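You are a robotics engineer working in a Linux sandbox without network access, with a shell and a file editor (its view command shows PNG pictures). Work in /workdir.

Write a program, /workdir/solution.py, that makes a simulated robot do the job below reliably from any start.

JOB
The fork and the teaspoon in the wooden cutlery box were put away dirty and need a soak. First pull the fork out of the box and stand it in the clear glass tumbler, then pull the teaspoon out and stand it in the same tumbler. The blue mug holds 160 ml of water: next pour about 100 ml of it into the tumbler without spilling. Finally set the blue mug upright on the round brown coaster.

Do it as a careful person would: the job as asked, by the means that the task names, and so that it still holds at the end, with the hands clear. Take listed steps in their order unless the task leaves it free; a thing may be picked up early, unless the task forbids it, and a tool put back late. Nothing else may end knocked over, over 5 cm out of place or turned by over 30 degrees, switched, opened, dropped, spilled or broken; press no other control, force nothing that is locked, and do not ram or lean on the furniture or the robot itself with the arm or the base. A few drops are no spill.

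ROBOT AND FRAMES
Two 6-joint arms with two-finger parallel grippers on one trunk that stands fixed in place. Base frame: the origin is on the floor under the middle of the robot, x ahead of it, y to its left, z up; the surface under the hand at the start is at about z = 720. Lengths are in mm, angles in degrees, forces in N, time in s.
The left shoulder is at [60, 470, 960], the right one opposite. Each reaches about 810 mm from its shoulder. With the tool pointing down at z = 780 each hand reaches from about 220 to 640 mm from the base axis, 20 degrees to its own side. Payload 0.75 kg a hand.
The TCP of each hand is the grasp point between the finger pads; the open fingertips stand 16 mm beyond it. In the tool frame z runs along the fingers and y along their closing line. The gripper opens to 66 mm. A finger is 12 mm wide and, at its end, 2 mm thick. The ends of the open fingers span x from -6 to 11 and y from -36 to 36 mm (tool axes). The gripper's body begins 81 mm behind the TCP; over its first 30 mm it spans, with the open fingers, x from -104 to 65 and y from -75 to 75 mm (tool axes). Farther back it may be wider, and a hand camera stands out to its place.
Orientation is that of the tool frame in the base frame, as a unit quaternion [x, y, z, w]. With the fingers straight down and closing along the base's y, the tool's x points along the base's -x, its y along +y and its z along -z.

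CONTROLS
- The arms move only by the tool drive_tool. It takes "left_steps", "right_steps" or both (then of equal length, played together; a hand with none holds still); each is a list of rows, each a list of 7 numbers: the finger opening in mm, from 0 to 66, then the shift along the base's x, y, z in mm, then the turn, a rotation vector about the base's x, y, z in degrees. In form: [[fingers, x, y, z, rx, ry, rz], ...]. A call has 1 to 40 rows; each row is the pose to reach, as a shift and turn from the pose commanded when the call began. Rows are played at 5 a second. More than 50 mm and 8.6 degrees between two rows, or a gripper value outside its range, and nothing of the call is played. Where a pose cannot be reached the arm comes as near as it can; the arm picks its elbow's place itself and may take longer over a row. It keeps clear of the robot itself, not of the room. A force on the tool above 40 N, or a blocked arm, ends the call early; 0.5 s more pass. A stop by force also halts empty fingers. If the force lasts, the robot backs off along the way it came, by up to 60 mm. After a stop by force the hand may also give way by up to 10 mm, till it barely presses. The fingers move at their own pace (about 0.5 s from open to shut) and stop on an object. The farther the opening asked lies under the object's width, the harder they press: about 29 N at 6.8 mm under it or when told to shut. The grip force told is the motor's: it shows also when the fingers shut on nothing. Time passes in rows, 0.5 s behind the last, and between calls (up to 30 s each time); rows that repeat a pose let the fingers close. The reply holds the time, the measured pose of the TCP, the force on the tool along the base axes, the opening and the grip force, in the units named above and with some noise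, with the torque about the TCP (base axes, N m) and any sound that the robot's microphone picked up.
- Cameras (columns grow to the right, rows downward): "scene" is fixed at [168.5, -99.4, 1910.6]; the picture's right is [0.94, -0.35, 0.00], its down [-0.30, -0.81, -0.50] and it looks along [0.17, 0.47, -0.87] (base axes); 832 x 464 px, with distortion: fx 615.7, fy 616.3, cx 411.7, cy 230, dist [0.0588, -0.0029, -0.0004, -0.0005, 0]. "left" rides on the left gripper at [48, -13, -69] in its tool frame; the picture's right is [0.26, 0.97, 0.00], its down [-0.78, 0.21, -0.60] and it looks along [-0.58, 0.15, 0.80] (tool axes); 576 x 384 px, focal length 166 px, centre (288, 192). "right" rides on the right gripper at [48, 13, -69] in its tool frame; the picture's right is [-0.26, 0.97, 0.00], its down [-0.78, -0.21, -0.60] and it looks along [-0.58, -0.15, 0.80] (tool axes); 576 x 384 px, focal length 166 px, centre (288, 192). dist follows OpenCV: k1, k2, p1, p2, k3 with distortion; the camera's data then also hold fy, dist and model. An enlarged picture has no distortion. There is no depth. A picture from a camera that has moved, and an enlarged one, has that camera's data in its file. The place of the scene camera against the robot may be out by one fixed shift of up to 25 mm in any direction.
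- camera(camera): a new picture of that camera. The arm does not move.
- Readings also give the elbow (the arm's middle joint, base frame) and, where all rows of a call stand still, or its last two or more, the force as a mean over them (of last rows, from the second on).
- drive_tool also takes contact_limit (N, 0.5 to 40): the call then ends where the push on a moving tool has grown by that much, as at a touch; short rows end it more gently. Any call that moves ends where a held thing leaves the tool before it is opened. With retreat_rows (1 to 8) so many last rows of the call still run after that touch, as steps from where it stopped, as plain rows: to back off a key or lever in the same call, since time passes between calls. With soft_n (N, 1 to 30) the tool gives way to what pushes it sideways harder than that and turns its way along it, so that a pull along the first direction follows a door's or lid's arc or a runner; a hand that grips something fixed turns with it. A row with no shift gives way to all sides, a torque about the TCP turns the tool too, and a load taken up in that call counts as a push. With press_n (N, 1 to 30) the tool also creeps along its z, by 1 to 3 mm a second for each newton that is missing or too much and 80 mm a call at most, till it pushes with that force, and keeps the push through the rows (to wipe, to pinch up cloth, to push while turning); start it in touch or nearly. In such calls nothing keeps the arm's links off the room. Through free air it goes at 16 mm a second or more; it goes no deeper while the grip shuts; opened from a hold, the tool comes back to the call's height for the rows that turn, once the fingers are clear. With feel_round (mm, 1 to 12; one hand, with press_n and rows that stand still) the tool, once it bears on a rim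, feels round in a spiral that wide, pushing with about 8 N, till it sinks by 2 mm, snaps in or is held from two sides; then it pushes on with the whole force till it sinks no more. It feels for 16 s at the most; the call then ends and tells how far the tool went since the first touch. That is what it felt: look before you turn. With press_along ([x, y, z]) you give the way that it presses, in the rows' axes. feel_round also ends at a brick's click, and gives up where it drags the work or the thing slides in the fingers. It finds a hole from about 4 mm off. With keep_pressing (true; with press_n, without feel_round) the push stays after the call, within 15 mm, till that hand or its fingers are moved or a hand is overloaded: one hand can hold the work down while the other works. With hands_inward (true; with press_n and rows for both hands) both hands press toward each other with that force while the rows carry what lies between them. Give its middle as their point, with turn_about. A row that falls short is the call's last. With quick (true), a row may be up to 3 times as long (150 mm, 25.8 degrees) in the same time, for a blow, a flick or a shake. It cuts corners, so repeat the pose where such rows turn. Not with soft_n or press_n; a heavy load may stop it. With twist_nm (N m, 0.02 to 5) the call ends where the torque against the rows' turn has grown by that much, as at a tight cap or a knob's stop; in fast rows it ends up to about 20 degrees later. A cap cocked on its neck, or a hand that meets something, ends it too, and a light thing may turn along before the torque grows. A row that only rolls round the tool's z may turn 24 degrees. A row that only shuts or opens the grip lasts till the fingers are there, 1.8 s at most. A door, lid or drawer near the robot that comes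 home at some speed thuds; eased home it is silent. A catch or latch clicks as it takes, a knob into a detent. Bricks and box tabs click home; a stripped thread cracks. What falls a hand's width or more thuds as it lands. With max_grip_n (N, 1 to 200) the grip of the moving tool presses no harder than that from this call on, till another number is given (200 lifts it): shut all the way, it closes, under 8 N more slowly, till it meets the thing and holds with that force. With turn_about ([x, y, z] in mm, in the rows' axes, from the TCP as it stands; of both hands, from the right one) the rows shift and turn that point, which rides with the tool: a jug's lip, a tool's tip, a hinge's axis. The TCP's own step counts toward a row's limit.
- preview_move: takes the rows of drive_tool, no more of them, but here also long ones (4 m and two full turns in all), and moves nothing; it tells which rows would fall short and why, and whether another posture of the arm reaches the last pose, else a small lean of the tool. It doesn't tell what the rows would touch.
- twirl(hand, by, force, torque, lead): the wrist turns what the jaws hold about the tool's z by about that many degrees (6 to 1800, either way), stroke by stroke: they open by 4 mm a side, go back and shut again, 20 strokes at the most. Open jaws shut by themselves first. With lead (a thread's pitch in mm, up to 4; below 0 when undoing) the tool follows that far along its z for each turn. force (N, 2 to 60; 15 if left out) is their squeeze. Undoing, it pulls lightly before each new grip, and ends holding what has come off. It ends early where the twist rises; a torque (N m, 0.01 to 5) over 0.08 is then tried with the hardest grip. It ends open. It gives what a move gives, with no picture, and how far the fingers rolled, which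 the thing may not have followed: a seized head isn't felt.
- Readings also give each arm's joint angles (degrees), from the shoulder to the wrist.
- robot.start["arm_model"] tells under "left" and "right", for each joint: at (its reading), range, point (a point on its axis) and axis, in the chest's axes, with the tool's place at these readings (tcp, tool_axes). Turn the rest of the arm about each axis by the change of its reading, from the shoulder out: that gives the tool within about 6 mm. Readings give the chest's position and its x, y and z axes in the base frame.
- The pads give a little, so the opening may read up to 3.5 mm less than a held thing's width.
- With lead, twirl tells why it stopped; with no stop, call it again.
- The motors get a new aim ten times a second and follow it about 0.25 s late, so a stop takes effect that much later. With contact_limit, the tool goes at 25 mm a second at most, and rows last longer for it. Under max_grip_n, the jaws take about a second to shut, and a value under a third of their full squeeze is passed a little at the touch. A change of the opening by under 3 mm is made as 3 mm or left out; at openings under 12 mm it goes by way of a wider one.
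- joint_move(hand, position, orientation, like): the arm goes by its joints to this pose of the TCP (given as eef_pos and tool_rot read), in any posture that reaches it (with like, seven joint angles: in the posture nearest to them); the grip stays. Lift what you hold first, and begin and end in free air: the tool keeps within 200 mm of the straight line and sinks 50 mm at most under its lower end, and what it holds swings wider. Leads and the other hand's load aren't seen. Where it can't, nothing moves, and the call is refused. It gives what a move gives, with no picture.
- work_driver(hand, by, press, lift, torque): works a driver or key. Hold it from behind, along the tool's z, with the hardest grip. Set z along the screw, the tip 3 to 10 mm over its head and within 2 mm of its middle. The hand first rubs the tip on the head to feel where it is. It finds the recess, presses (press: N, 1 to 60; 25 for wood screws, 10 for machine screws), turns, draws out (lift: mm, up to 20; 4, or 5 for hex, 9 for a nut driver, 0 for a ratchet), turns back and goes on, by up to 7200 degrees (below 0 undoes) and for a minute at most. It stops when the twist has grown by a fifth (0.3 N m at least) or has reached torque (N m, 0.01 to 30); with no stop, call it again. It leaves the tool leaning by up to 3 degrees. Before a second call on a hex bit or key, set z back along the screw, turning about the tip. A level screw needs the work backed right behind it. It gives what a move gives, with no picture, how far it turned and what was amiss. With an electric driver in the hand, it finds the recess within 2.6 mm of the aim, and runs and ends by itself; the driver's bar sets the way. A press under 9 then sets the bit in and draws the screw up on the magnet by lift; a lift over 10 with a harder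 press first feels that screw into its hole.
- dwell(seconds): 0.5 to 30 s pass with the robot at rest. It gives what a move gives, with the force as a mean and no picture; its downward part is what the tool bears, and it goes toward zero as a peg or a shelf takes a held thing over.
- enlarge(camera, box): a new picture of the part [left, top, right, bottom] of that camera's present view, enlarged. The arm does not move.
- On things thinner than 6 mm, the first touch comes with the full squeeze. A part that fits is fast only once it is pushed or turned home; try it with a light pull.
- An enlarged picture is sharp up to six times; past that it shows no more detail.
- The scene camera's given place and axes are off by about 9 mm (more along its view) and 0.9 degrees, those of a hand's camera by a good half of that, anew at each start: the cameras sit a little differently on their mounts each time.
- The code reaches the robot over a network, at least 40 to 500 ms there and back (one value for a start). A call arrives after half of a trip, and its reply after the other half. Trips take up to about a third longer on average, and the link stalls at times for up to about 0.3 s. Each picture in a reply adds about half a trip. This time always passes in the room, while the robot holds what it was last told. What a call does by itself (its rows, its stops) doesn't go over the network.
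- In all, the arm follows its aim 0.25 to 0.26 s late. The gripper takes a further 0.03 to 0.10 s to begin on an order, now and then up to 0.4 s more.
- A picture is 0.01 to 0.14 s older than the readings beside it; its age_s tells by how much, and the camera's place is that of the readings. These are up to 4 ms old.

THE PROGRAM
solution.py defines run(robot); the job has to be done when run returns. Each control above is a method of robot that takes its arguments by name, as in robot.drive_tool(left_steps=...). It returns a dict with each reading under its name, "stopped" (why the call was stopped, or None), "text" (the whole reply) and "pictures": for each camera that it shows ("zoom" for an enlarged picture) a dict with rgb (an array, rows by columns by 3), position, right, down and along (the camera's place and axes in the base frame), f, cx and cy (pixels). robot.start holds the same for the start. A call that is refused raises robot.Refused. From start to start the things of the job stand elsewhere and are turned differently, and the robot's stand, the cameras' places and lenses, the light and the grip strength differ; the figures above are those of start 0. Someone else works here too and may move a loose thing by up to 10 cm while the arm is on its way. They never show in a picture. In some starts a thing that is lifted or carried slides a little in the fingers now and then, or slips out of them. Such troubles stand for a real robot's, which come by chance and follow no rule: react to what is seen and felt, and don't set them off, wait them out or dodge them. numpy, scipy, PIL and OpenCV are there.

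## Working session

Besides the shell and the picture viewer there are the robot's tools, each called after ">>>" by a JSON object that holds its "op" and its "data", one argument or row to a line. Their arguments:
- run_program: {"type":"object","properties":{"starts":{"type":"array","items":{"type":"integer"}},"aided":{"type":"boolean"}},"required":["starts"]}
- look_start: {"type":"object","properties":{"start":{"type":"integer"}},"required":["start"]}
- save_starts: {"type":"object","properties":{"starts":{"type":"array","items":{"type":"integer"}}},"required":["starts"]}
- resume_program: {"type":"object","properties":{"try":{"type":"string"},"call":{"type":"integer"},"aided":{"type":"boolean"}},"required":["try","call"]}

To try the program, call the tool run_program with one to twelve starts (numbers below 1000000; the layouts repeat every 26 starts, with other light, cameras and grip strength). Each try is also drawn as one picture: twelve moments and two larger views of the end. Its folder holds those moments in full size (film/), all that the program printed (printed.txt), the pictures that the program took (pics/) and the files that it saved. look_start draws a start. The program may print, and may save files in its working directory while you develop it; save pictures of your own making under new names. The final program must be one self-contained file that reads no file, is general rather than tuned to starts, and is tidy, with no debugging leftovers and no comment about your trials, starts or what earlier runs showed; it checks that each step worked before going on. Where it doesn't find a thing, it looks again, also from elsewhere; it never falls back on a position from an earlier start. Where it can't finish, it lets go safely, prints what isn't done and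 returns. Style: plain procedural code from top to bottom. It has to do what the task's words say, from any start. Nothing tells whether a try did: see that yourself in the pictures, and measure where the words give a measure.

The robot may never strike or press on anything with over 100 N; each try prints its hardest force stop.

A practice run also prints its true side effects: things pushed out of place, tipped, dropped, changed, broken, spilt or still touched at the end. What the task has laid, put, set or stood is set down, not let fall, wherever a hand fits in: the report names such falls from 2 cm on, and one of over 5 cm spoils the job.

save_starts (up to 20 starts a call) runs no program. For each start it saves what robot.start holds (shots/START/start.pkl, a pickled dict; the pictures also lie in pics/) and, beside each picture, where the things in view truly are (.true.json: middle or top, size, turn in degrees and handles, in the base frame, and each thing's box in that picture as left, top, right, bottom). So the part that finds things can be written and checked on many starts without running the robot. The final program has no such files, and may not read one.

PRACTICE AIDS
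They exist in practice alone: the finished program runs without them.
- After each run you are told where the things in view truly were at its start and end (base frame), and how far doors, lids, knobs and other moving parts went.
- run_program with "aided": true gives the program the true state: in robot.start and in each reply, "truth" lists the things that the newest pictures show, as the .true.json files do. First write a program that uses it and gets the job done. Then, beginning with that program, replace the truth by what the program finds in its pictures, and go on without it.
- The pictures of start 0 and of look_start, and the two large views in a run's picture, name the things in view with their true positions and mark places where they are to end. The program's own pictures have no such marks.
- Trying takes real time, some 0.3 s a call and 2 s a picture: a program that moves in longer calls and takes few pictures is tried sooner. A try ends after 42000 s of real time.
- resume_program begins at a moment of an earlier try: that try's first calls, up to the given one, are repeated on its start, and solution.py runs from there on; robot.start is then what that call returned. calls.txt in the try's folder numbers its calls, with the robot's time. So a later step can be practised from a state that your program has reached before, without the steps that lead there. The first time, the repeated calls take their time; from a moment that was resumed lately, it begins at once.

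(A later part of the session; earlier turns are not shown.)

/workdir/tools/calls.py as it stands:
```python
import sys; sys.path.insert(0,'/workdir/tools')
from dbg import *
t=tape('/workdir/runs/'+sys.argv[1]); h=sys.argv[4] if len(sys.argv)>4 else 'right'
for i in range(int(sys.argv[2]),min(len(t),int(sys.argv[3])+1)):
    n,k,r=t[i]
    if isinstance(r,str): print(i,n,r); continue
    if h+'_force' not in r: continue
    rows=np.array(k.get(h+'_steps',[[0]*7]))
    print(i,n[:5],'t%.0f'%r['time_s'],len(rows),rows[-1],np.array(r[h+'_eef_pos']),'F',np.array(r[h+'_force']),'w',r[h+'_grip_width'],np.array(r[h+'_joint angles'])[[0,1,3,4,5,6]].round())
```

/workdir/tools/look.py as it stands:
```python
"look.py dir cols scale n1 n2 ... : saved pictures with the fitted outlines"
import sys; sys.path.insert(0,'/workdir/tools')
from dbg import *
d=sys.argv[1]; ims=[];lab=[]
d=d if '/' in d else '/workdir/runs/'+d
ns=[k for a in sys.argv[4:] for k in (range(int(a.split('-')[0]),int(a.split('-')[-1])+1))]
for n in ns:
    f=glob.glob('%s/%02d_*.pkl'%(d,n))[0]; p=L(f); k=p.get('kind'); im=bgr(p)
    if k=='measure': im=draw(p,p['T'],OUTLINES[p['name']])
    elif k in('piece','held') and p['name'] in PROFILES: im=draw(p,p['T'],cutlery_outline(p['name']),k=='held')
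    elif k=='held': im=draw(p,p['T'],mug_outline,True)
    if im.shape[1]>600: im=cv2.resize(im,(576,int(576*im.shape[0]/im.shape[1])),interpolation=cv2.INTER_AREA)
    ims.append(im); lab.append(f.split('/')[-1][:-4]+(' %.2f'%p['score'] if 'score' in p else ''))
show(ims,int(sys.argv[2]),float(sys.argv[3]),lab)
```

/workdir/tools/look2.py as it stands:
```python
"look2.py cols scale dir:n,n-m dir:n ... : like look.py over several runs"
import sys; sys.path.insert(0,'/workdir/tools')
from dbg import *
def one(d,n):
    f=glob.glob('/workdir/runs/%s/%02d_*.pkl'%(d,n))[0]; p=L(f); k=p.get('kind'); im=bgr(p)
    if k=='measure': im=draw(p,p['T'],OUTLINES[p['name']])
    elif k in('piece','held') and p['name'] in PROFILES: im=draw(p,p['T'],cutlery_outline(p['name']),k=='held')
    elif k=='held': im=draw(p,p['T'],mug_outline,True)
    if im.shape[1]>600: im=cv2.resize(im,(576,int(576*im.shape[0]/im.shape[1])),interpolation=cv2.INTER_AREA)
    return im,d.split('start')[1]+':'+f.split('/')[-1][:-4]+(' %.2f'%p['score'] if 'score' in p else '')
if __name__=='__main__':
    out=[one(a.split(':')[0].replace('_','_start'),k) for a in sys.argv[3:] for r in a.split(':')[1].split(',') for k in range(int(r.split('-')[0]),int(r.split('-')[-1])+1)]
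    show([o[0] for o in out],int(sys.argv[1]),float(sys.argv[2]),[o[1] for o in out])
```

```bash
cd /workdir && cat src/f_job.py
```

```text
def approach(name, planner):
    """Measure a thing, go to the start of the path planned to it, and look once more.

    Returns the path, corrected by that last look, and what else the planner chose.
    """
    for again in range(3):
        was = world[name]
        locate(name, near=planner()[0][0])
        moved = apart(world[name], was) > 14
        if moved and name == "tumbler" and "tumbler" in inside.values():
            sight_in_tumbler([piece for piece in inside if inside[piece] == "tumbler"])
        (path, choice), planned = planner(), place(world[name])
        travel(path[0])
        if still_there(name) or (again and not moved):
            return shifted(path, place(world[name]) - planned), choice
    raise Trouble("the %s does not stay in its place" % name)


# ---------------------------------------------------------------- the fork and the teaspoon

ABOVE_BOX = {"fork": 4, "teaspoon": 6}
SEEN_AT_REST, SEEN_ON_TABLE = 0.5, 0.6


def sight_piece(name, spread=(2.5, 2, 2, 1.5, 2, 2.5)):
    """Fit a piece that lies on the table, or its part that stands out of the box. Returns its pose and a score."""
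    guess = world[name]
    frame = np.concatenate([spine(name)[6:, :3] + [x, 0, z] for x in (-35, 35) for z in (-20, 20)])
    pic = close_view(placed(guess, frame))
    outline = in_view(cutlery_outline(name, ABOVE_BOX[name]), undo(tool()) @ guess, blinds())
    T, score = fit([pic], outline, guess, spread, tries=round(2400 * spread[0]))
    note("piece", name, T, score, pic, guess)
    return T, score


def sight_in_hand():
    """Fit the held piece in the fingers, where it can swing and they may hide it. Returns whether it was seen.

    One that is not seen counts as lost if the picture plainly lacks it, something was heard to fall, or the fingers
    have closed up.
    """
    name, missing = rig["held"], rig["thud"] or (rig["width"] > 1 and reading("grip_width") < 0.2)
    points = load_balls()[:, :3]
    if unhidden(points, finger_balls(3)).mean() > 0.3:
        swings = pose([4, 0, 8], spin(Y, np.sign(points[0, 0]) * np.array([0, -15, -30, -45]))) @ pose([-4, 0, -8])
        pic = close_view(placed(tool() @ swings[[0, 3]], np.concatenate([points - [25, 15, 0], points + [25, 15, 0]])))
        fits = [fit([pic], in_view(cutlery_outline(name), guess, blinds()), guess, [2, 1.5, 2.5, 4, 3, 2.5], True)
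                for guess in swings @ undo(rig["hold"])]
        borne = np.array([support(pic, name, T) for T, _ in fits])
        T, score = fits[borne.argmax() if borne.max() > 1.2 * borne[0] + 0.05 else 0]
        note("held", name, T, score, pic, undo(rig["hold"]))
        note("borne", np.round(borne, 2).tolist())
        if score > 0.42:
            rig.update(hold=undo(T), thud=False)
            return True
        missing = missing or borne.max() < 0.12
    if missing:
        part_with_load()
        raise Trouble("the %s is not in the fingers" % name)
    return False


def sight_in_tumbler(names):
    """Record how these pieces lean in the tumbler, seen from two places or else four. Returns those that don't."""
    toward, roll, lean, aside = grid(np.arange(0, 360, 3), [0, 40, 140, 180, -140, -40], [28, 34, 40],
                                     [-16, -8, 0, 8, 16])
    foot = np.c_[np.sqrt(37**2 - aside**2) - 78 * np.tan(np.radians(lean)), aside, 0 * aside + TUMBLER_FLOOR + 2]
    missing, pics, used = list(names), [], []
    while missing and len(pics) < 4:
        for _ in range(2):
            used.append(vantage("tumbler", world["tumbler"], used, slant=10, margin=60))
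            travel(used[-1])
            if measure("tumbler", world["tumbler"]) is None:
                locate("tumbler")
            pics.append(close_view(surround("tumbler", shifted(world["tumbler"], 55 * Z), 58)))
        for name in list(missing):
            T, score = find_piece(pics[-2:], name, leaning(name, toward, roll, lean, foot))
            if score > SEEN_AT_REST:
                world[name], inside[name] = T, "tumbler"
                missing.remove(name)
    return missing


def sight_on_table(name, spot, reach):
    """Fit a piece that lies on the table within reach of a spot, seen from a new place. Returns its pose and score."""
    middle = pose([*spot[:2], TABLE])
    travel(vantage("bare spot", middle, [tool()], slant=10, margin=reach / 3))
    pic, poses = close_view(placed(middle, ring(100 + reach / 2, 0)[:, 0])), lying(name, spot, reach)
    points = placed(poses, spine(name)[[3, 11], :3])
    on_top = np.abs(placed(undo(world["wall"]), points)[..., 0] + 190) < 225
    free = unblocked(points, place(eye(pic, rig["errors"])), []) & unhidden(placed(undo(tool()), points), blinds())
    poses = poses[(on_top & free).all(1)]
    return find_piece([pic], name, poses) if len(poses) else (middle, 0.0)


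def search_table(name, spots):
    """Look for a piece around these spots, then closely at the best match. Returns whether it lies there."""
    T = max((sight_on_table(name, spot, 168) for spot in spots), key=lambda found: found[1])[0]
    T, score = sight_on_table(name, placed(T, spine(name)[:, :3]).mean(0), 14)
    if score > SEEN_ON_TABLE:
        world[name], inside[name] = T, "table"
    return score > SEEN_ON_TABLE


def search_piece(name):
    """Find a piece that has left the fingers: in the box, on the table near its way, in the tumbler, or aside."""
    world[name] = world["box"] @ pose(IN_BOX[name])
    locate("box")
    T, score = sight_piece(name, (9, 4, 4, 3, 6, 15))
    if score > SEEN_AT_REST:
        world[name], inside[name] = T, "box"
        return
    del world[name]
    y, x = grid([0, 240, -240], [-100, -300])
    spots = placed(world["wall"], np.c_[x, y + place(undo(world["wall"]) @ world["tumbler"])[1] / 2, 0 * x])
    if not (search_table(name, spots[:2]) or not sight_in_tumbler([name]) or search_table(name, spots[2:])):
        raise Trouble("the %s was not found" % name)


def pinch_in_box(name):
    """Shut the fingers on a piece in the box. Returns the tool's way out with it, and the hold."""
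    grip(CUTLERY_OPENING)
    path, hold = approach("box", lambda: plan_piece(name))
    note("grasp", name, joints_for(path[3]), "steep", np.degrees(np.arcsin(np.hypot(hold[1, 2], hold[2, 2]))).round())
    T, score = sight_piece(name)
    if score < 0.42:
        other, better = sight_piece(name, (9, 4, 4, 3, 6, 15))
        if better > max(0.42, score + 0.1):
            world[name] = other
            raise Trouble("the %s has shifted in the box" % name)
    if score < 0.35:
        del inside[name]
        raise Trouble("the %s is not in the box" % name)
    path = shifted(path, place(T) - place(world[name]))
    slide(path[3], 40, 1.5)
    grip(20, 0)
    return path[3:], hold


def pinch_on_table(name):
    """Set the fingertips on the table astride a piece and shut them. Returns the tool's way up, and the hold."""
    grip(2 * spine(name)[11, 3] + 17)
    path, hold = plan_piece(name)
    travel(path[0])
    T, score = sight_piece(name, (5, 3, 3, 3, 3, 3))
    if score < 0.35:
        del inside[name]
        raise Trouble("the %s is not where it lay" % name)
    path = shifted(path, (place(T @ hold) - place(path[3])) * [1, 1, 0])
    slide(shifted(path[3], 10 * Z), 30, 1.5)
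    grip(*[rig["opening"]] * 15, press_n=4)
    note("pressed", place(tool()) - place(path[3]), np.round(reading("force")))
    note("snap", "pressed", world[name], name)
    grip(0, press_n=4)
    note("pressed", place(tool()) - place(path[3]), np.round(reading("force")))
    return path[3:], hold


def take_piece(name):
    source = inside[name]
    way_out, hold = pinch_in_box(name) if source == "box" else pinch_on_table(name)
    take_on(name, hold, way_out)
    play(joints_for(way_out[1:]), 60, 20)
    note("lifted", reading("grip_width"), reading("finger_force"), place(tool()) - place(way_out[-1]))
    if not sight_in_hand() and source == "box":
        world[name], inside[name] = lifted[name][0], "box"
        locate("box")
        if sight_piece(name)[1] > 0.5:
            rig.update(held=None, hold=None)
            raise Trouble("the fingers missed the " + name)
        take_on(name, hold, way_out)


def release_piece():
    part_with_load()
    grip(*np.linspace(reading("grip_width") + 12, 36, 3))
    slide(tool() @ pose([0, 0, -60]), 50)
    grip(OPEN)


def stand_piece(name):
    """Take a piece, stand it in the tumbler and see that it stays there. One that slipped out is looked for first."""
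    if not rig["held"] and name not in inside:
        search_piece(name)
    if inside.get(name) == "tumbler":
        return
    if not rig["held"]:
        take_piece(name)
    path = approach("tumbler", plan_stand)[0]
    foot = spine(name)[0, :3]
    planned = placed(path @ undo(rig["hold"]), foot)
    sight_in_hand()
    astray = placed(path @ undo(rig["hold"]), foot) - planned
    if size(astray[0]) > 30:
        raise Trouble("the %s has swung in the fingers" % name)
    path = shifted(path, -astray)
    note("stand", name, joints_for(path[-1]))
    play(joints_for(path[:-1]), 50, 20)
    slide(path[-1], 35, 2.5)
    note("snap", "down", world["tumbler"], "tumbler")
    sight_in_hand()
    if not still_there("tumbler") or apart(tool() @ undo(rig["hold"]) @ pose(foot), world["tumbler"]) > 48:
        play(joints_for(path[::-1]), 50, 20)
        raise Trouble("the %s went past the tumbler" % name)
    release_piece()
    if name in sight_in_tumbler([piece for piece in PROFILES if piece == name or inside.get(piece) == "tumbler"]):
        raise Trouble("the %s does not stand in the tumbler" % name)


# ---------------------------------------------------------------- the mug

FILLING, WANTED, LEEWAY = 160.0, 100.0, 14.0
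LIFTING_REACH = 585.0
# A brisk pour as shares of its swing, five a second, and the degrees it goes beyond the tilt that a slow pour needs.
# A slow trickle would leave the lip as scattered drops.
SWING = np.array([0.06, 0.19, 0.38, 0.57, 0.76, 0.91, 0.97, 1, 1, 0.94, 0.76, 0.56, 0.36, 0.17, 0.04, 0, 0])
OVERSWING, STEEPEST = 4.45, 82.0
# What the mug may have done in the fingers (stayed, swung or slid): the slide, the doubt, and a handicap on the score.
HOLD_CHANGES = [(0, [1, 2, 3, 4, 3, 3], 0), (0, [1.5, 5, 8, 9, 5, 7], 0.03), (20, [1, 3, 8, 4, 3, 3], 0.03)]


def volume(level, tilt):
    """Millilitres in the tilted mug under a surface that meets its axis at this height."""
    x = np.linspace(-1, 1, 101) * MUG_BORE
    depth = np.maximum(np.asarray(level)[..., None] - MUG_FLOOR + np.multiply.outer(np.tan(np.radians(tilt)), x), 0)
    return (2 * np.sqrt(MUG_BORE**2 - x**2) * depth).sum(-1) * (x[1] - x[0]) / 1000


def tilt_keeping(millilitres):
    tilts = np.arange(85.0, 0, -1)
    return np.interp(millilitres, volume(MUG_HEIGHT - MUG_BORE * np.tan(np.radians(tilts)), tilts), tilts)


def water_line(pic, mug):
    """The height at the mug's axis of the plane in which the wall turns cooler in colour, and how clear that step is."""
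    viewer, up = place(undo(mug) @ eye(pic, rig["errors"])), mug[2, :3]
    wall, levels = ring(MUG_BORE, 0, count=121)[:, 0], np.arange(8, 80, 0.25)
    points = wall + (levels[:, None] - wall @ up / up[2])[..., None] * Z
    mouth = points + (viewer - points) * (MUG_HEIGHT - points[..., 2:]) / (viewer[2] - points[..., 2:])
    seen = (size(mouth[..., :2]) < MUG_BORE - 1) & (np.abs(points[..., 2] - 51) < 41)
    seen &= unhidden(placed(undo(true_pose(pic["joints"], rig["errors"])) @ mug, points), finger_balls(rig["opening"]))
    warmth = sample(tones(pic), project(pic, placed(mug, points)))[..., 1]
    step = cv2.filter2D(warmth, -1, np.sign(np.arange(-10.0, 11))[:, None] / 10)
    seen = cv2.erode(seen.astype(np.uint8), np.ones((21, 1)))
    clear = (np.clip(step, -0.1, 0.1) * seen).sum(1) / np.maximum(seen.sum(1), 15)
    return levels[clear.argmax()], clear.max()


def water_in(pic, mug):
    level, clear = water_line(pic, mug)
    note("water", level, "%.3f tilt %.1f ml %.0f w %.1f" % (clear, tilt_of(mug), volume(level, tilt_of(mug)), reading("grip_width")))
    return float(volume(level, tilt_of(mug))) if clear > 0.018 else None


def sight_mug_in_hand():
    """Fit the mug in the fingers, where it can swing and slide. Returns the millilitres seen in it, or None."""
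    guess, pinch = undo(rig["hold"]), place(rig["hold"] @ pose([4, 0, 6]))
    pic = close_view(placed(tool() @ guess, np.concatenate([ring(52, 95)[:, 0], ring(36, 8)[:, 0]])))
    if reading("grip_width") < 1:
        part_with_load()
        raise Trouble("the mug is not in the fingers")
    fits, blue, rim = [], marked_blue(pic), in_view(mug_outline, guess, finger_balls(0) * [1, 1, 1, 0.7])
    for slid, spread, handicap in HOLD_CHANGES:
        T, score = fit([blue], rim, guess @ pose(-slid * Z), spread, True, tries=12000, blur=5.0,
                       pivot=pose(pinch + slid * Z, spin(Z, bearing(pinch))))
        fits.append((T, score - handicap))
    T, score = max(fits, key=lambda result: result[1])
    note("held", "mug", T, score, pic, guess)
    if score < 0.3:
        return None
    rig.update(hold=undo(T), middle=placed(T, 42 * Z))
    return water_in(pic, tool() @ T)


def check_hold():
    """Put the mug back, to be taken anew, once its rim has slid close to the fingertips."""
    if place(rig["hold"])[2] > MUG_HEIGHT - 11 + (180 - tilt_of(rig["hold"])) / 4:
        put_back()
        raise Trouble("the mug slid in the fingers")


def take_mug(planner):
    grip(44)
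    path = approach("mug", planner)[0]
    note("grasp", "mug", joints_for(path[2]), "slant %.0f" % (180 - tilt_of(path[2])), "clear", gap(arm_balls(path, 44), ["mug"]).min())
    slide(path[2], 35, 1.2)
    grip(34, 26, 20, 15, 0)
    take_on("mug", undo(world["mug"]) @ tool(), shifted(tool(), np.outer([0, CARRY_HEIGHT], Z)))
    sight_mug_in_hand()
    play(joints()[None], 10, 4, weight=1.0)
    slide(path[3], 25)
    sight_mug_in_hand()
    check_hold()


def release_mug(standing):
    """Lower the mug to a pose till what is under it bears it, open the fingers and draw them out."""
    sight_mug_in_hand()
    slide(shifted(standing, 12 * Z) @ rig["hold"], 40, 2)
    slide(shifted(standing, -1 * Z) @ rig["hold"], 12)
    play(joints()[None], 10, 4, weight=0.0)
    note("snap", "set", standing, "coaster")
    part_with_load()
    grip(14, 22, 30)
    slide(tool() @ pose([0, 0, -68]), 40)
    grip(OPEN)


def put_back():
    """Return the held thing, if there is one, to where it was taken from."""
    if not rig["held"]:
        return
    way = lifted[rig["held"]]
    above = way[-1] @ rig["hold"]
    if apart(above, tool()) > 25:
        travel(above)
    if rig["held"] == "mug":
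        release_mug(way[0])
    else:
        play(joints_for(way[::-1] @ rig["hold"]), 50, 20)
        release_piece()


def carry_mug(spot):
    """Take the mug and stand it on a spot of the table."""
    if not rig["held"]:
        take_mug(lambda: plan_carry(spot))
    path = plan_setting(spot)[0]
    travel(path[0])
    release_mug(path[2] @ undo(rig["hold"]))


def fetch_mug():
    """Where the mug stands too far out for the working arm to lift, have the other arm stand it between the two."""
    worker = nearer_hand("box")
    if rig["held"] or reach_to(world["mug"], worker) > LIFTING_REACH:
        use_hand("left" if worker == "right" else "right")
        carry_mug(free_spot(SIDE))
        locate("mug")
    use_hand(worker)


def pour():
    """Take the mug and pour the wanted amount in a brisk swing, with another if the water line tells of too little."""
    if not water["full"]:
        water["full"] = water_in(locate("mug"), world["mug"]) or FILLING
    if water["poured"] > WANTED - LEEWAY:
        return
    if not rig["held"]:
        attempt(fetch_mug)
        take_mug(plan_mug)
    heading = HEADINGS[approach("tumbler", plan_pour)[1]]

    def tilted(tilts):
        return joints_for(pour_poses(rig["hold"], heading, np.array(tilts)) @ rig["hold"])

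    sight_mug_in_hand()
    check_hold()
    play(tilted(np.linspace(HIGH_TILT, READY_TILT, 6)), 45, 10)
    note("pour", heading, tilted([READY_TILT, 75]).round().tolist())
    sight_mug_in_hand()
    needed = tilt_keeping(water["full"] - WANTED)
    peak = min(needed + OVERSWING, STEEPEST)
    for _ in range(2):
        play(tilted([READY_TILT]), 20, 8)
        steps = np.vstack([joints(), tilted(READY_TILT + SWING * (peak - READY_TILT))])
        if perform(steps, np.ones(len(steps))):
            play(steps[-1:], 90, 28)
        left = sight_mug_in_hand()
        water["poured"] = water["full"] - left if left else WANTED
        note("poured", peak, water)
        note("snap", "poured", world["tumbler"], "tumbler")
        if water["poured"] > WANTED - LEEWAY:
            break
        reached = peak + tilt_of(tool() @ undo(rig["hold"])) - READY_TILT
        peak = min(reached + 0.8 * (needed - tilt_keeping(left)), STEEPEST)
    play(tilted(np.linspace(READY_TILT, HIGH_TILT, 6)), 45, 10)


def set_mug_down():
    """Set the mug on the coaster, with a new hold if this one won't reach, and see that it stands in its middle."""
    if rig["held"] and setting_merits(rig["hold"][None], on_coaster(), 0.4)[0].max() < 10:
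        carry_mug(free_spot({rig["hand"], nearer_hand("coaster")}))
    if rig["held"]:
        check_hold()
        path = approach("coaster", lambda: plan_setting(on_coaster()))[0]
        release_mug(path[2] @ undo(rig["hold"]))
    else:
        use_hand(nearer_hand("coaster"))
        if apart(world["mug"], world["coaster"]) > 40 or not coaster_under_mug(locate("mug")):
            locate("coaster", doubt=12)
        carry_mug(on_coaster())
    pic = locate("mug")
    left = water_in(pic, world["mug"])
    if left:
        water["poured"] = water["full"] - left
    if not coaster_under_mug(pic) or apart(world["mug"], world["coaster"]) > 13:
        raise Trouble("the mug does not stand in the middle of the coaster")


# ---------------------------------------------------------------- the job

def check_result():
    use_hand(nearer_hand("box"))
    missing = sight_in_tumbler(PROFILES)
    if missing:
        raise Trouble("the %s is no longer seen in the tumbler" % missing[0])
    if abs(water["poured"] - WANTED) > 20:
        raise Trouble("%.0f ml were poured instead of %.0f" % (water["poured"], WANTED))


def back_off():
    """Raise what the fingers hold, or open them and draw them back where they are among the things."""
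    if rig["held"]:
        rise = np.clip(TABLE + 125 - carried(tool(), load_balls())[:, 2].min(), 0, 45 if rig["held"] == "mug" else 120)
        goal = shifted(tool(), rise * (Z + 0.15 * unit(shoulder() - place(tool()))))
    elif tool()[2, 3] < TABLE + 190:
        grip(max(rig["opening"], 34))
        goal = tool() @ pose([0, 0, -65])
    else:
        return
    stopped = follow(joints_for(between(tool(), goal, 6)), 40)
    if stopped and "left the tool" in stopped and rig["held"]:
        part_with_load()


def attempt(step, *things):
    """Do a step of the job, going on from wherever it had got to when it meets trouble."""
    for _ in range(5):
        try:
            return step(*things)
        except (Trouble, rig["robot"].Refused) as trouble:
            print("Trying again: %s." % trouble)
            note("retry", trouble)
            back_off()
    return step(*things)


def clear_hand():
    """Put back what the hand still holds and take the arm away from the table."""
    try:
        attempt(put_back)
        attempt(park)
    except (Trouble, rig["robot"].Refused) as trouble:
        print("The %s hand could not be cleared: %s." % (rig["hand"], trouble))


def run(robot):
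    rig.update(robot=robot, readings=robot.start)
    resting.clear()
    water.update(full=None, poured=0.0)
    to_do = ["stand the fork", "stand the teaspoon", "pour the water", "set the mug on the coaster", "confirm the result"]
    try:
        attempt(chart_table)
        attempt(fetch_mug)
        attempt(stand_piece, "fork")
        to_do.pop(0)
        attempt(stand_piece, "teaspoon")
        to_do.pop(0)
        attempt(pour)
        to_do.pop(0)
        attempt(set_mug_down)
        to_do.pop(0)
        check_result()
        print("The job is done: about %.0f ml were poured." % water["poured"])
    except (Trouble, robot.Refused) as trouble:
        print("Stopping, since %s. Not done: %s." % (trouble, ", ".join(to_do)))
        note("stop", trouble)
        back_off()
    clear_hand()
```

```bash
cd /workdir && cat src/e_moves.py; cat src/d_find.py
```

```text
# ---------------------------------------------------------------- moving and looking

def take_on(name, hold, way_up):
    """Record that a thing is in the fingers, with the tool at hold in its frame, and the tool's way up with it."""
    del world[name]
    inside.pop(name, None)
    lifted[name] = way_up @ undo(hold)
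    rig.update(held=name, hold=hold, thud=False, width=reading("grip_width"))


def part_with_load():
    """Record that the held thing is out of the fingers, and where it left them."""
    world[rig["held"]] = tool() @ undo(rig["hold"])
    if rig["held"] == "mug":
        world["mug"] = upright(world["mug"], 0)
        world["mug"][2, 3] = min(world["mug"][2, 3], TABLE + COASTER_HEIGHT)
    rig.update(held=None, hold=None, weight=0.0)


def play(path, speed, spin_rate, weight=None):
    """Follow a path. In a stretched arm friction alone can read as a push, so there it goes on once, more slowly."""
    stopped = follow(path, speed, spin_rate, weight)
    if stopped and "force" in stopped and joints()[2] < 75:
        stopped = follow(path[size(path - joints()).argmin():], speed / 2, spin_rate / 2, weight)
    if stopped and "left the tool" in stopped and rig["held"]:
        part_with_load()
    if stopped:
        raise Trouble("a move ended early: " + stopped)


def grip(*openings, **options):
    rig["opening"] = openings[-1]
    drive([[opening, 0, 0, 0, 0, 0, 0] for opening in openings + openings[-1:]], **options)


def pace():
    return (85.0, 20.0) if rig["held"] == "mug" else (120.0, 26.0)


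def ways_to(goal):
    """Level and arched ways from here to a tool pose, each with its merit.

    A held mug neither tilts more nor hangs lower than at the ends, and stays low where there is room for it.
    """
    u = np.linspace(0, 1, 25)
    s = (u * u * (3 - 2 * u))[:, None]
    direct = true_pose(joints() * (1 - s) + joints_for(goal) * s, rig["errors"])
    beneath = ["table", "coaster"] if rig["held"] == "mug" else []
    if beneath:
        mugs = direct @ undo(rig["hold"])
        mugs[:, 2, 3] = np.interp(s[:, 0], [0, 1], mugs[[0, -1], 2, 3])
        direct = levelled(mugs, np.interp(s[:, 0], [0, 1], tilt_of(mugs[[0, -1]])) + 3) @ rig["hold"]
    rise, inward = grid([0, 30, 60, 100, 150, 210], [0, 50, 110, -60])
    home = unit((shoulder() - place(direct)) * [1, 1, 0])
    ways = shifted(direct, np.sin(np.pi * u)[:, None] * (rise[:, None, None] * Z + inward[:, None, None] * home))
    merits = rate(ways[:, 1:-1, None], rig["opening"], load_balls(), load_ignores=beneath, enough=45)
    low = bool(beneath) & (rise == 0) & (merits.min(1) > np.clip(merits[:, [0, -1]].min(1) - 3, 15, 32))
    jerky = np.abs(np.diff(joints_for(ways), axis=1)).max((1, 2)) > 28
    return ways, merits.mean(1) + low * (25 - 0.2 * np.abs(inward)) - 1000 * jerky - 0.02 * np.hypot(rise, inward)


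def travel(goal):
    ways, merits = ways_to(goal)
    if merits.max() < -60:
        raise Trouble("there is no free way for the arm")
    play(joints_for(ways[merits.argmax(), 1:]), *pace())


def slide(goal, speed=50.0, within=None):
    """Go straight to a tool pose, and creep after it until the tool is within so many millimetres."""
    play(joints_for(between(tool(), goal, 9)[1:]), speed, pace()[1])
    for _ in range(3 if within else 0):
        if size(place(tool()) - place(goal)) < within:
            break
        play(joints_for(goal)[None], 10.0, 4.0)
    note("slid", place(tool()) - place(goal)) if within else None


def vantage(name, T, avoid=(), near=None, slant=28, margin=15):
    """A tool pose with a free, slanting view of a thing, close to a posture and unlike those to avoid.

    The weight of a held piece of cutlery should not tend to swing it between the fingers there.
    """
    chance = np.random.default_rng(len(avoid))
    heading, pitch, roll, up, across, distance = chance.uniform(-1, 1, (6, 2500))
    middle = place(T) + 0.7 * TOPS[name][1] * Z
    if rig["held"] == "mug":
        R = spin(Z, 180 * heading) @ axes(rig["hold"])
    else:
        R = facing(bearing(middle - shoulder()) + 60 * heading, 28 + 34 * pitch, 105 * roll)
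    rays = rotated(R, unit(np.c_[0.3 * up - 0.08, across * (1.1 if rig["held"] else 0.4), np.ones(len(up))]))
    eyes = middle - rays * (310 + 80 * distance)[:, None]
    poses = pose(eyes - rotated(R, place(rig["lens"])), R)
    merit = rate(poses[:, None], rig["opening"], load_balls(), enough=45) * (poses[:, 2, 3] > TABLE + 235)
    poses, eyes, rays, distance, merit = (values[merit > 25] for values in (poses, eyes, rays, distance, merit))
    if not len(poses):
        raise Trouble("there is no place from which to see the " + name)
    points = placed(T, np.concatenate([ring(TOPS[name][0] + margin, z, count=9)[:, 0] for z in (3, TOPS[name][1])]))
    seen = unhidden(placed(undo(poses), points), blinds()).mean(1) + unblocked(points, eyes[:, None], [name]).mean(1)
    askew = np.abs(np.degrees(np.arccos(-rays[:, 2])) - (40 if name == "box" else slant))
    q = joints_for(poses)
    merit = (0.5 * merit + (105 + 3 * margin) * seen - 0.8 * askew - 0.02 * askew**2 - 5 * distance
             - (0.45 if rig["held"] == "mug" else 0.15) * size(q - (joints() if near is None else joints_for(near))))
    if rig["held"] in PROFILES:
        merit -= 0.7 * np.abs(axes(poses)[:, 2] @ np.cross(load_balls()[:, :3].mean(0), Y))
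    for other in avoid:
        merit += 0.6 * np.minimum(size(q - joints_for(other)), 85)
    for best in np.argsort(-merit)[:12]:
        if ways_to(poses[best])[1].max() > 0:
            break
    return poses[best]


def locate(name, guesses=None, doubt=6.0, near=None, learn=False):
    """Measure where a thing stands. Where it isn't at a guess, search wide pictures and look from elsewhere."""
    guesses, missed, used = guesses or [(world[name], 1.0)], [], []
    for _ in range(8):
        guess = max(guesses, key=lambda g: g[1] * 0.4**sum(size(place(g[0]) - m) < 25 for m in missed))[0]
        used.append(vantage(name, guess, used if missed and size(place(guess) - missed[-1]) < 25 else (), near))
        travel(used[-1])
        pic = measure(name, guess, doubt, learn)
        if pic is not None:
            if name == "mug" and not learn:
                world[name] = pose(place(world[name]), spin(Z, handle_bearing(pic, world[name])))
            return pic
        missed.append(place(guess))
        guesses += [found for found in candidates([wide_view()], name, guess, (132, 132)) if found[1] > 0.25]
        doubt = max(doubt, 10)
    raise Trouble("the %s was not found" % name)


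def calibrate_camera():
    """Find the hand camera's mount and colour cast from the grey fingers, which fill its picture's lower corners."""
    grip(OPEN)
    pic = wide_view()
    cast = np.roll(pic["rgb"], 110, 1)[-25:, :220].mean((0, 1)) / [1, 1.04, 1.08]
    rig.update({key: pic[key] for key in ("lens", "f", "cx", "cy")}, balance=cast.mean() / cast)
    fit([pic], finger_outline, np.eye(4), [0.3, 0.3, 0.3, 0.1, 0.1, 0.1], True, learn_above=0.5)


def survey():
    """Wide pictures of the table from above."""
    calibrate_camera()
    pics = []
    for inward, radius, pitch in ((-20, 290, -5), (10, 290, -8), (28, 270, 10), (48, 260, -10), (62, 270, -8),
                                  (70, 300, 10), (55, 380, -10)):
        heading = -SIDE[rig["hand"]] * inward
        T = pose(shoulder() * [1, 1, 0] + spin(Z, heading) @ [radius, 0, 1100], facing(heading, pitch))
        play(np.linspace(joints(), joints_for(T), 8)[1:], 170, 30)
        pics.append(wide_view())
    return pics


def guesses_in(pics, name, slack):
    middle = pose([430, 470 if rig["hand"] == "left" else -250, TABLE])
    return candidates(pics, name, middle, (264, 540), slack)


def calibrate_arm(name):
    """Learn the arm's errors from three more views of a thing that has just been measured."""
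    used, good = [tool()], 0
    for _ in range(5):
        used.append(vantage(name, world[name], used))
        travel(used[-1])
        good += measure(name, world[name], 0, learn=True) is not None
        if good == 3:
            rig["calibrated"] = True
            return
    raise Trouble("the views of the %s do not agree" % name)


def chart_table():
    """Choose the arm that has the things before it, calibrate it on the box, and find everything else."""
    world.clear()
    inside.clear()
    world.update(dict.fromkeys(("table", "stand", "arms", "uncharted"), pose(TABLE * Z)))
    for hand in ("left", "right"):
        take_hand(hand)
        park()
    for hand in ("right", "left", "right"):
        take_hand(hand)
        pics = survey()
        note("hand", [guesses_in(pics, name, 3)[0][1] for name in ("mug", "coaster", "box")], pics)
        if np.mean([guesses_in(pics, name, 3)[0][1] for name in ("mug", "coaster")]) > 0.4:
            break
        park()
    locate("box", guesses_in(pics, "box", 3), 18, learn=True)
    world["wall"] = world["box"]
    calibrate_arm("box")
    world["wall"] = world["box"]
    for name in PROFILES:
        world[name], inside[name] = world["box"] @ pose(IN_BOX[name]), "box"
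    for name in ("kettle", "jar", "mug", "tumbler", "coaster"):
        spot, likely = guesses_in(pics, name, 1)[0]
        note("likely", name, spot, likely)
        if likely > 0.44:
            world[name] = spot
    del world["uncharted"]
    for name in ("coaster", "mug", "tumbler"):
        locate(name, guesses_in(pics, name, 1), 10)
    world["far end"] = pose([0, max(world[name][1, 3] for name in TOPS if name in world), TABLE])


def shift_chart(by):
    world.update({name: shifted(T, by) for name, T in world.items() if name not in ("stand", "arms")})


def use_hand(hand):
    """Go on with this hand. The second one is calibrated on the mug, which also tells how its chart is offset."""
    if hand != rig["hand"]:
        park()
        before = resting[rig["hand"]] = dict(rig)
        take_hand(hand)
        rig.update(resting.get(hand, {}), readings=before["readings"])
        shift_chart(rig["offset"] - before["offset"])
    if not rig["calibrated"]:
        was, world["uncharted"] = world["mug"], world["table"]
        calibrate_camera()
        locate("mug", doubt=18, learn=True)
        calibrate_arm("mug")
        del world["uncharted"]
        if apart(world["mug"], was) < 60:
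            rig["offset"], world["mug"] = (place(world["mug"]) - place(was)) * [1, 1, 0], was
            shift_chart(rig["offset"])


# ---------------------------------------------------------------- finding the things

def mug_outline(viewer):
    """The rim's near white-to-blue border, and its far outer edge, each with the bluer side on its right."""
    toward = bearing(viewer)
    return np.concatenate([ring(38.3, 94.6, toward - 105, toward + 105, 43),
                           ring(39.8, 93.4, toward + 270, toward + 90, 37)])


def tumbler_outline(viewer):
    return np.concatenate([ring(39.6, 91), ring(37.5, 91), ring(33.5, TUMBLER_FLOOR),
                           flanks(viewer, (36, 8), (39.3, 85))])


def coaster_outline(viewer):
    return ring(50, 4, count=81)


def cutlery_outline(name, first=0):
    """An outline maker for a piece from one row of its profile up."""
    y, z, half = PROFILES[name].T
    parts = [dashes(np.c_[side * half, y, z][first:], 2.5) for side in (1, -1)]
    if name == "fork":
        parts += [dashes(np.c_[side * half / 3, y, z][8:], 2.5) for side in (1, -1)]
    return lambda viewer: np.concatenate(parts)


OUTLINES = {"box": box_outline, "tumbler": tumbler_outline, "mug": mug_outline, "coaster": coaster_outline}
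GOOD_FIT = {"box": 0.42, "tumbler": 0.36, "mug": 0.4, "coaster": 0.42}


def likeness(pic, name, spots):
    """How much the picture looks like the thing standing at each of these poses, by edges and colours."""
    seen_from = (undo(eye(pic, rig["errors"])) @ spots).astype(np.float32)

    def colours(radius, height):
        return sample(tones(pic), pixels(pic, placed(seen_from, ring(radius, height, count=13)[:, 0])))

    def ramp(value, low, high):
        return np.clip((value - low) / (high - low), 0, 1)

    if name == "box":
        fits = agreement(pic, *strokes(pic, seen_from, box_outline(Z)[::2]), 1.5).mean(-1)
        inside = colours(27, 95)
        return (fits + 0.1) * ramp(inside[..., 1].mean(1), 0.1, 0.25) * ramp(
            np.median(colours(100, 30)[..., 0], 1) - inside[..., 0].mean(1), 0.05, 0.45)
    radius, height = TOPS[name]
    fits = agreement(pic, *strokes(pic, seen_from, ring(radius, height, count=25)), 1.5).mean(-1) + 0.1
    inside, outside = colours(0.65 * radius, height), np.quantile(colours(1.45 * radius, height), 0.7, 1)
    blue = ramp(-inside[..., 1], 0.2, 0.45).mean(1)
    if name == "jar":
        return fits * blue**2
    if name == "kettle":
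        return fits * ramp(inside[..., 0].mean(1), 4.4, 4.1) * ramp(np.abs(inside[..., 1]).mean(1), 0.3, 0.15)
    if name == "mug":
        wall = ramp(-colours(39, 60)[..., 1], 0.15, 0.4).mean(1)
        return fits * ramp(wall, 0, 0.25) * ramp(blue, 0.4, 0.1) * ramp(inside[..., 1].mean(1), 0.4, 0.25)
    redder = np.median(inside[..., 2], 1) - outside[:, 2]
    if name == "coaster":
        return fits * ramp(redder, 0.04, 0.16) * ramp(inside[..., 0].std(1), 0.3, 0.15)
    return fits * ramp(redder, 0.16, 0.06) * ramp(np.median(inside[..., 1], 1), 0.05, 0.25)


def candidates(pics, name, around, reach, slack=1):
    """The three likeliest poses of a thing within reach (x, y) of a pose, each with its likeness.

    The pictures may disagree by slack steps of the search.
    """
    xs, ys = (np.arange(-half, half + 1, 6.0) for half in reach)
    x, y = grid(xs, ys)
    spots = shifted(around, np.c_[x, y, 0 * x])
    total, views = 0, 0
    for pic in pics:
        tops = placed(undo(true_pose(pic["joints"], rig["errors"])), place(spots) + TOPS[name][1] * Z)
        seen = unhidden(tops, blinds())
        one = np.float32(likeness(pic, name, spots) * seen).reshape(len(xs), -1)
        total += (0.2 * one + 0.8 * cv2.dilate(one, np.ones((2 * slack + 1,) * 2, np.uint8))).ravel() * seen
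        views += seen
    vacant = gap(carried(spots, np.array([(0, 0, 50, 10.0)])), [name, "uncharted", *PROFILES]) > 0
    total *= vacant / np.maximum(views, (len(pics) + 1) // 2)
    found = []
    for _ in range(3):
        best = total.argmax()
        found.append((spots[best], total[best]))
        total[np.hypot(x - x[best], y - y[best]) < 60] = -1
    return found


def upright(T, height):
    """The pose stood upright about its point at this height."""
    return pose(placed(T, height * Z) - height * Z, spin(Z, bearing(T[:, 0])))


def handle_bearing(pic, mug):
    """The way the mug's handle points: where blue shows beside the body."""
    ways = np.arange(0, 360, 3.0)
    points = placed(spin_poses(ways), np.array([(50, 0, 82), (62, 0, 78), (71, 0, 66), (73, 0, 52), (70, 0, 38),
                                                (61, 0, 26), (50, 0, 19.0)]))
    viewer = place(eye(pic, rig["errors"])) - place(mug)
    share = (np.linspace(0, MUG_HEIGHT, 12) - points[..., 2:]) / (viewer[2] - points[..., 2:])
    free = size(points[..., None, :2] + share[..., None] * (viewer - points)[..., None, :2]).min(-1) > 42
    blue = np.clip(-sample(tones(pic), project(pic, points + place(mug)))[..., 1], 0, 0.6)
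    beside = np.minimum(np.roll(blue, 8, 0), np.roll(blue, -8, 0))
    votes = (free * (blue - beside - 0.15)).sum(1) / np.sqrt(free.sum(1) + 1)
    return ways[sum(np.roll(votes, step) for step in (-1, 0, 1)).argmax()]


def surround(name, T, margin):
    """Points that frame a thing in a picture."""
    half, top = {"box": (62, 150), "coaster": (50, 6), "mug": (52, 95)}.get(name, (42, 95))
    return placed(T, np.concatenate([ring(half + margin, z, count=9)[:, 0] for z in (0, top)]))


def in_view(outline_from, T, balls):
    """An outline maker that leaves out what the balls hide of a thing at T, all in the tool frame."""
    def visible(viewer):
        pieces = outline_from(viewer)
        seen = unhidden(placed(T, pieces[:, 0]), balls)
        return pieces[seen] if seen.mean() > 0.12 else pieces
    return visible


def measure(name, guess, doubt=6.0, learn=False):
    """Fit a thing standing near the guess in a new close picture. Returns the picture, or None if it isn't there."""
    pic = close_view(surround(name, guess, 20 + 1.2 * doubt))
    height, tilt = (0.3, 0.1) if learn else (2.0, 0.6)
    spread = [doubt, doubt, height, tilt, tilt, min(doubt, 10) / 1.5 if name == "box" else 0.01] if doubt else None
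    outline = in_view(OUTLINES[name], undo(tool()) @ guess, blinds())
    T, score = fit([marked_blue(pic) if name == "mug" else pic], outline, guess, spread,
                   tries=12000 if name == "box" else 4000, learn_above=GOOD_FIT[name] + 0.05 if learn else None)
    note("measure", name, T, score, pic, guess)
    if score < GOOD_FIT[name]:
        return None
    T = upright(T, TOPS[name][1])
    world.update({piece: T @ undo(world[name]) @ world[piece] for piece in inside if inside[piece] == name})
    world[name] = T
    return pic


def still_there(name):
    """Measure a thing again from where the hand is. False only where it should be in view and is not."""
    seen = unhidden(placed(undo(tool()) @ world[name], ring(*TOPS[name])[:, 0]), blinds())
    note("seen", name, seen.mean())
    return seen.mean() < (0.3 if name == "tumbler" else 0.45) or measure(name, world[name], 4) is not None


def coaster_under_mug(pic):
    """Whether a picture shows the coaster's brown edge around the near side of the mug's foot. Records where."""
    foot = shifted(world["mug"], -COASTER_HEIGHT * Z)
    toward = bearing(place(undo(foot) @ eye(pic, rig["errors"])))
    within, edge, beyond = (ring(radius, 4, toward - 95, toward + 95, 51) for radius in (45, 50, 60))
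    T = fit([pic], lambda viewer: edge, foot, [5, 5, 2, 0.6, 0.6, 0.01], tries=4000)[0]
    redness = [np.median(sample(tones(pic), project(pic, placed(T, arc[:, 0])))[:, 2]) for arc in (within, beyond)]
    note("off", apart(T, foot), redness[0] - redness[1])
    if redness[0] < redness[1] + 0.06:
        return False
    world["coaster"] = upright(T, 4)
    return True


def without(pic, names):
    """A copy of a picture that lacks the edges of these pieces of cutlery, or of the tumbler's rim."""
    pic = {key: value for key, value in pic.items() if key != "edges"}
    for name in names:
        if name in PROFILES:
            y, z, half = PROFILES[name].T
            border = np.r_[np.c_[half, y, z], np.c_[-half, y, z][::-1]]
        else:
            border = np.r_[ring(39.6, 91), ring(37.5, 91, 360, 0)].reshape(-1, 3)
        border = [project(pic, placed(world[name], border)).round().astype(np.int32)]
        cv2.polylines(cv2.fillPoly(edges(pic, 0), border, 0), border, True, 0, 4)
    return pic


def standing_out(pic, name, seen_from, count):
    """The share of a piece's length along which its colour differs from what lies on both sides of it."""
    line = spine(name, count).astype(np.float32)
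    across = np.stack([line[:, :3] + side * (line[:, 3:] + 3) * np.float32(X) for side in (0, 1, -1)])
    middle, left, right = np.moveaxis(sample(tones(pic), pixels(pic, placed(np.float32(seen_from), across))), -3, 0)
    return np.sqrt(np.clip(((middle - left) * (middle - right)).sum(-1) / 0.14**2, 0, 1)).mean(-1)


def support(pic, name, T):
    """How much of a held piece's outline the picture bears out, less what it doesn't, by its length there."""
    outline = in_view(cutlery_outline(name), T, blinds())(Z)
    lengths = size(np.diff(project(pic, placed(T, outline), True), axis=1))[:, 0] / pic["f"]
    return lengths @ (agreement(pic, *strokes(pic, undo(eye(pic, rig["errors"], True)) @ T, outline), 1.0) - 0.3)


def find_piece(pics, name, poses):
    """Fit a piece near the likeliest of many poses. Returns its pose and a score from its edges and its colour."""
    pics = [without(pic, {"tumbler", *inside} - {name}) for pic in pics]
    outline, rough = cutlery_outline(name), 0
    for pic in pics:
        rough += np.concatenate([
            agreement(pic, *strokes(pic, part, outline(Z)[::3]), 3.0).mean(-1) + 0.6 * standing_out(pic, name, part, 14)
            for part in np.array_split(undo(eye(pic, rig["errors"])) @ poses, 1 + len(poses) // 4000)])
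    found = []
    for _ in range(5):
        best = poses[rough.argmax()]
        fits = [fit([pic], outline, best, [2.5, 2, 2, 2, 4, 4], tries=1800, blur=3.0, pivot=pose(spine(name)[7, :3]))
                for pic in pics]
        scores = [(score, standing_out(pic, name, undo(eye(pic, rig["errors"])) @ T, 40))
                  for pic, (T, score) in zip(pics, fits)]
        found.append((fits[np.sum(scores, 1).argmax()][0], np.mean(scores), fits, scores))
        rough[(size(place(poses) - place(best)) < 12) & (poses[:, :3, 0] @ best[:3, 0] > 0.5)] = -1
    T, score, fits, scores = max(found, key=lambda result: result[1])
    for pic, one, each in zip(pics, fits, scores):
        note("piece", name, one[0], np.mean(each), pic, T)
    return T, score


def note(*args):
    pass
```

```bash
cd /workdir && python3 tools/look2.py 3 1.0 051_136:17,18,21,20,22,24 && python3 tools/calls.py 051_start136 58 78 | cut -c1-200
```

```text
58 drive t98 6 [42.  -3.   0.8 21.9  1.5 -1.2 -0.2] [ 553.4 -133.6  857.7] F [13.5 13.1 -4.8] w 42.0 [  44.   44.   67.  -35.   56. -125.]
59 drive t99 3 [0. 0. 0. 0. 0. 0. 0.] [ 553.6 -133.3  858.9] F [ 8.5  7.1 -1. ] w 2.6 [  44.   44.   67.  -35.   56. -126.]
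60 drive t103 14 [  0.  -48.2   1.3  99.6   0.6 -16.7  -1.9] [ 508.6 -126.1  962. ] F [14.5 18.  -2.6] w 2.4 [  51.   29.   81.  -55.   57. -105.]
61 dwell t104 1 [0 0 0 0 0 0 0] [ 508.6 -126.1  962. ] F [14.7 17.3 -3.4] w 2.4 [  51.   29.   81.  -55.   57. -105.]
63 drive t110 24 [   0.  -234.7 -135.5  107.5   71.3    1.1  -49.6] [ 272.8 -259.7 1088.6] F [ 4.4 11.6  5.8] w 2.4 [ 71. -28. 123. -44.  70. -21.]
64 dwell t112 1 [0 0 0 0 0 0 0] [ 272.8 -259.7 1088.6] F [ 3.7 10.9  5.8] w 2.4 [ 71. -28. 123. -44.  70. -21.]
66 drive t115 12 [  0.   14.2 -46.1 -94.1   1.6   8.   -3.6] [ 286.1 -309.6 1002.8] F [-0.4  0.4  7.9] w 2.4 [ 56. -31. 139. -38.  53. -23.]
67 dwell t116 1 [0 0 0 0 0 0 0] [ 286.1 -309.7 1002.8] F [-2.3  0.4  7.4] w 2.4 [ 56. -31. 139. -38.  53. -23.]
69 dwell t118 1 [0 0 0 0 0 0 0] [ 286.1 -309.7 1002.8] F [-0.8  0.4  7.8] w 2.4 [ 56. -31. 139. -38.  53. -23.]
71 drive t121 12 [  0.  172.2  52.7  21.7  18.4  -7.1  -9.9] [ 455.8 -259.1 1015.8] F [-11.6  -7.3  -1. ] w 2.4 [ 36.  -5. 118. -39.  28. -16.]
72 dwell t122 1 [0 0 0 0 0 0 0] [ 455.9 -259.1 1015.8] F [-10.3  -7.4  -1.4] w 2.4 [ 36.  -5. 118. -39.  28. -16.]
74 dwell t124 1 [0 0 0 0 0 0 0] [ 455.9 -259.1 1015.8] F [-11.1  -7.1  -0.2] w 2.4 [ 36.  -5. 118. -39.  28. -16.]
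76 drive t130 23 [  0.    4.1  42.4  13.6  29.6  49.9 -74.3] [ 461.8 -214.8 1029.8] F [-19.9 -10.7  -9.9] w 2.4 [31. 22. 65.  4. 91. 32.]
77 dwell t131 1 [0 0 0 0 0 0 0] [ 461.8 -214.8 1029.8] F [-20.1 -11.4  -8.6] w 2.4 [31. 22. 65.  4. 91. 32.]
```

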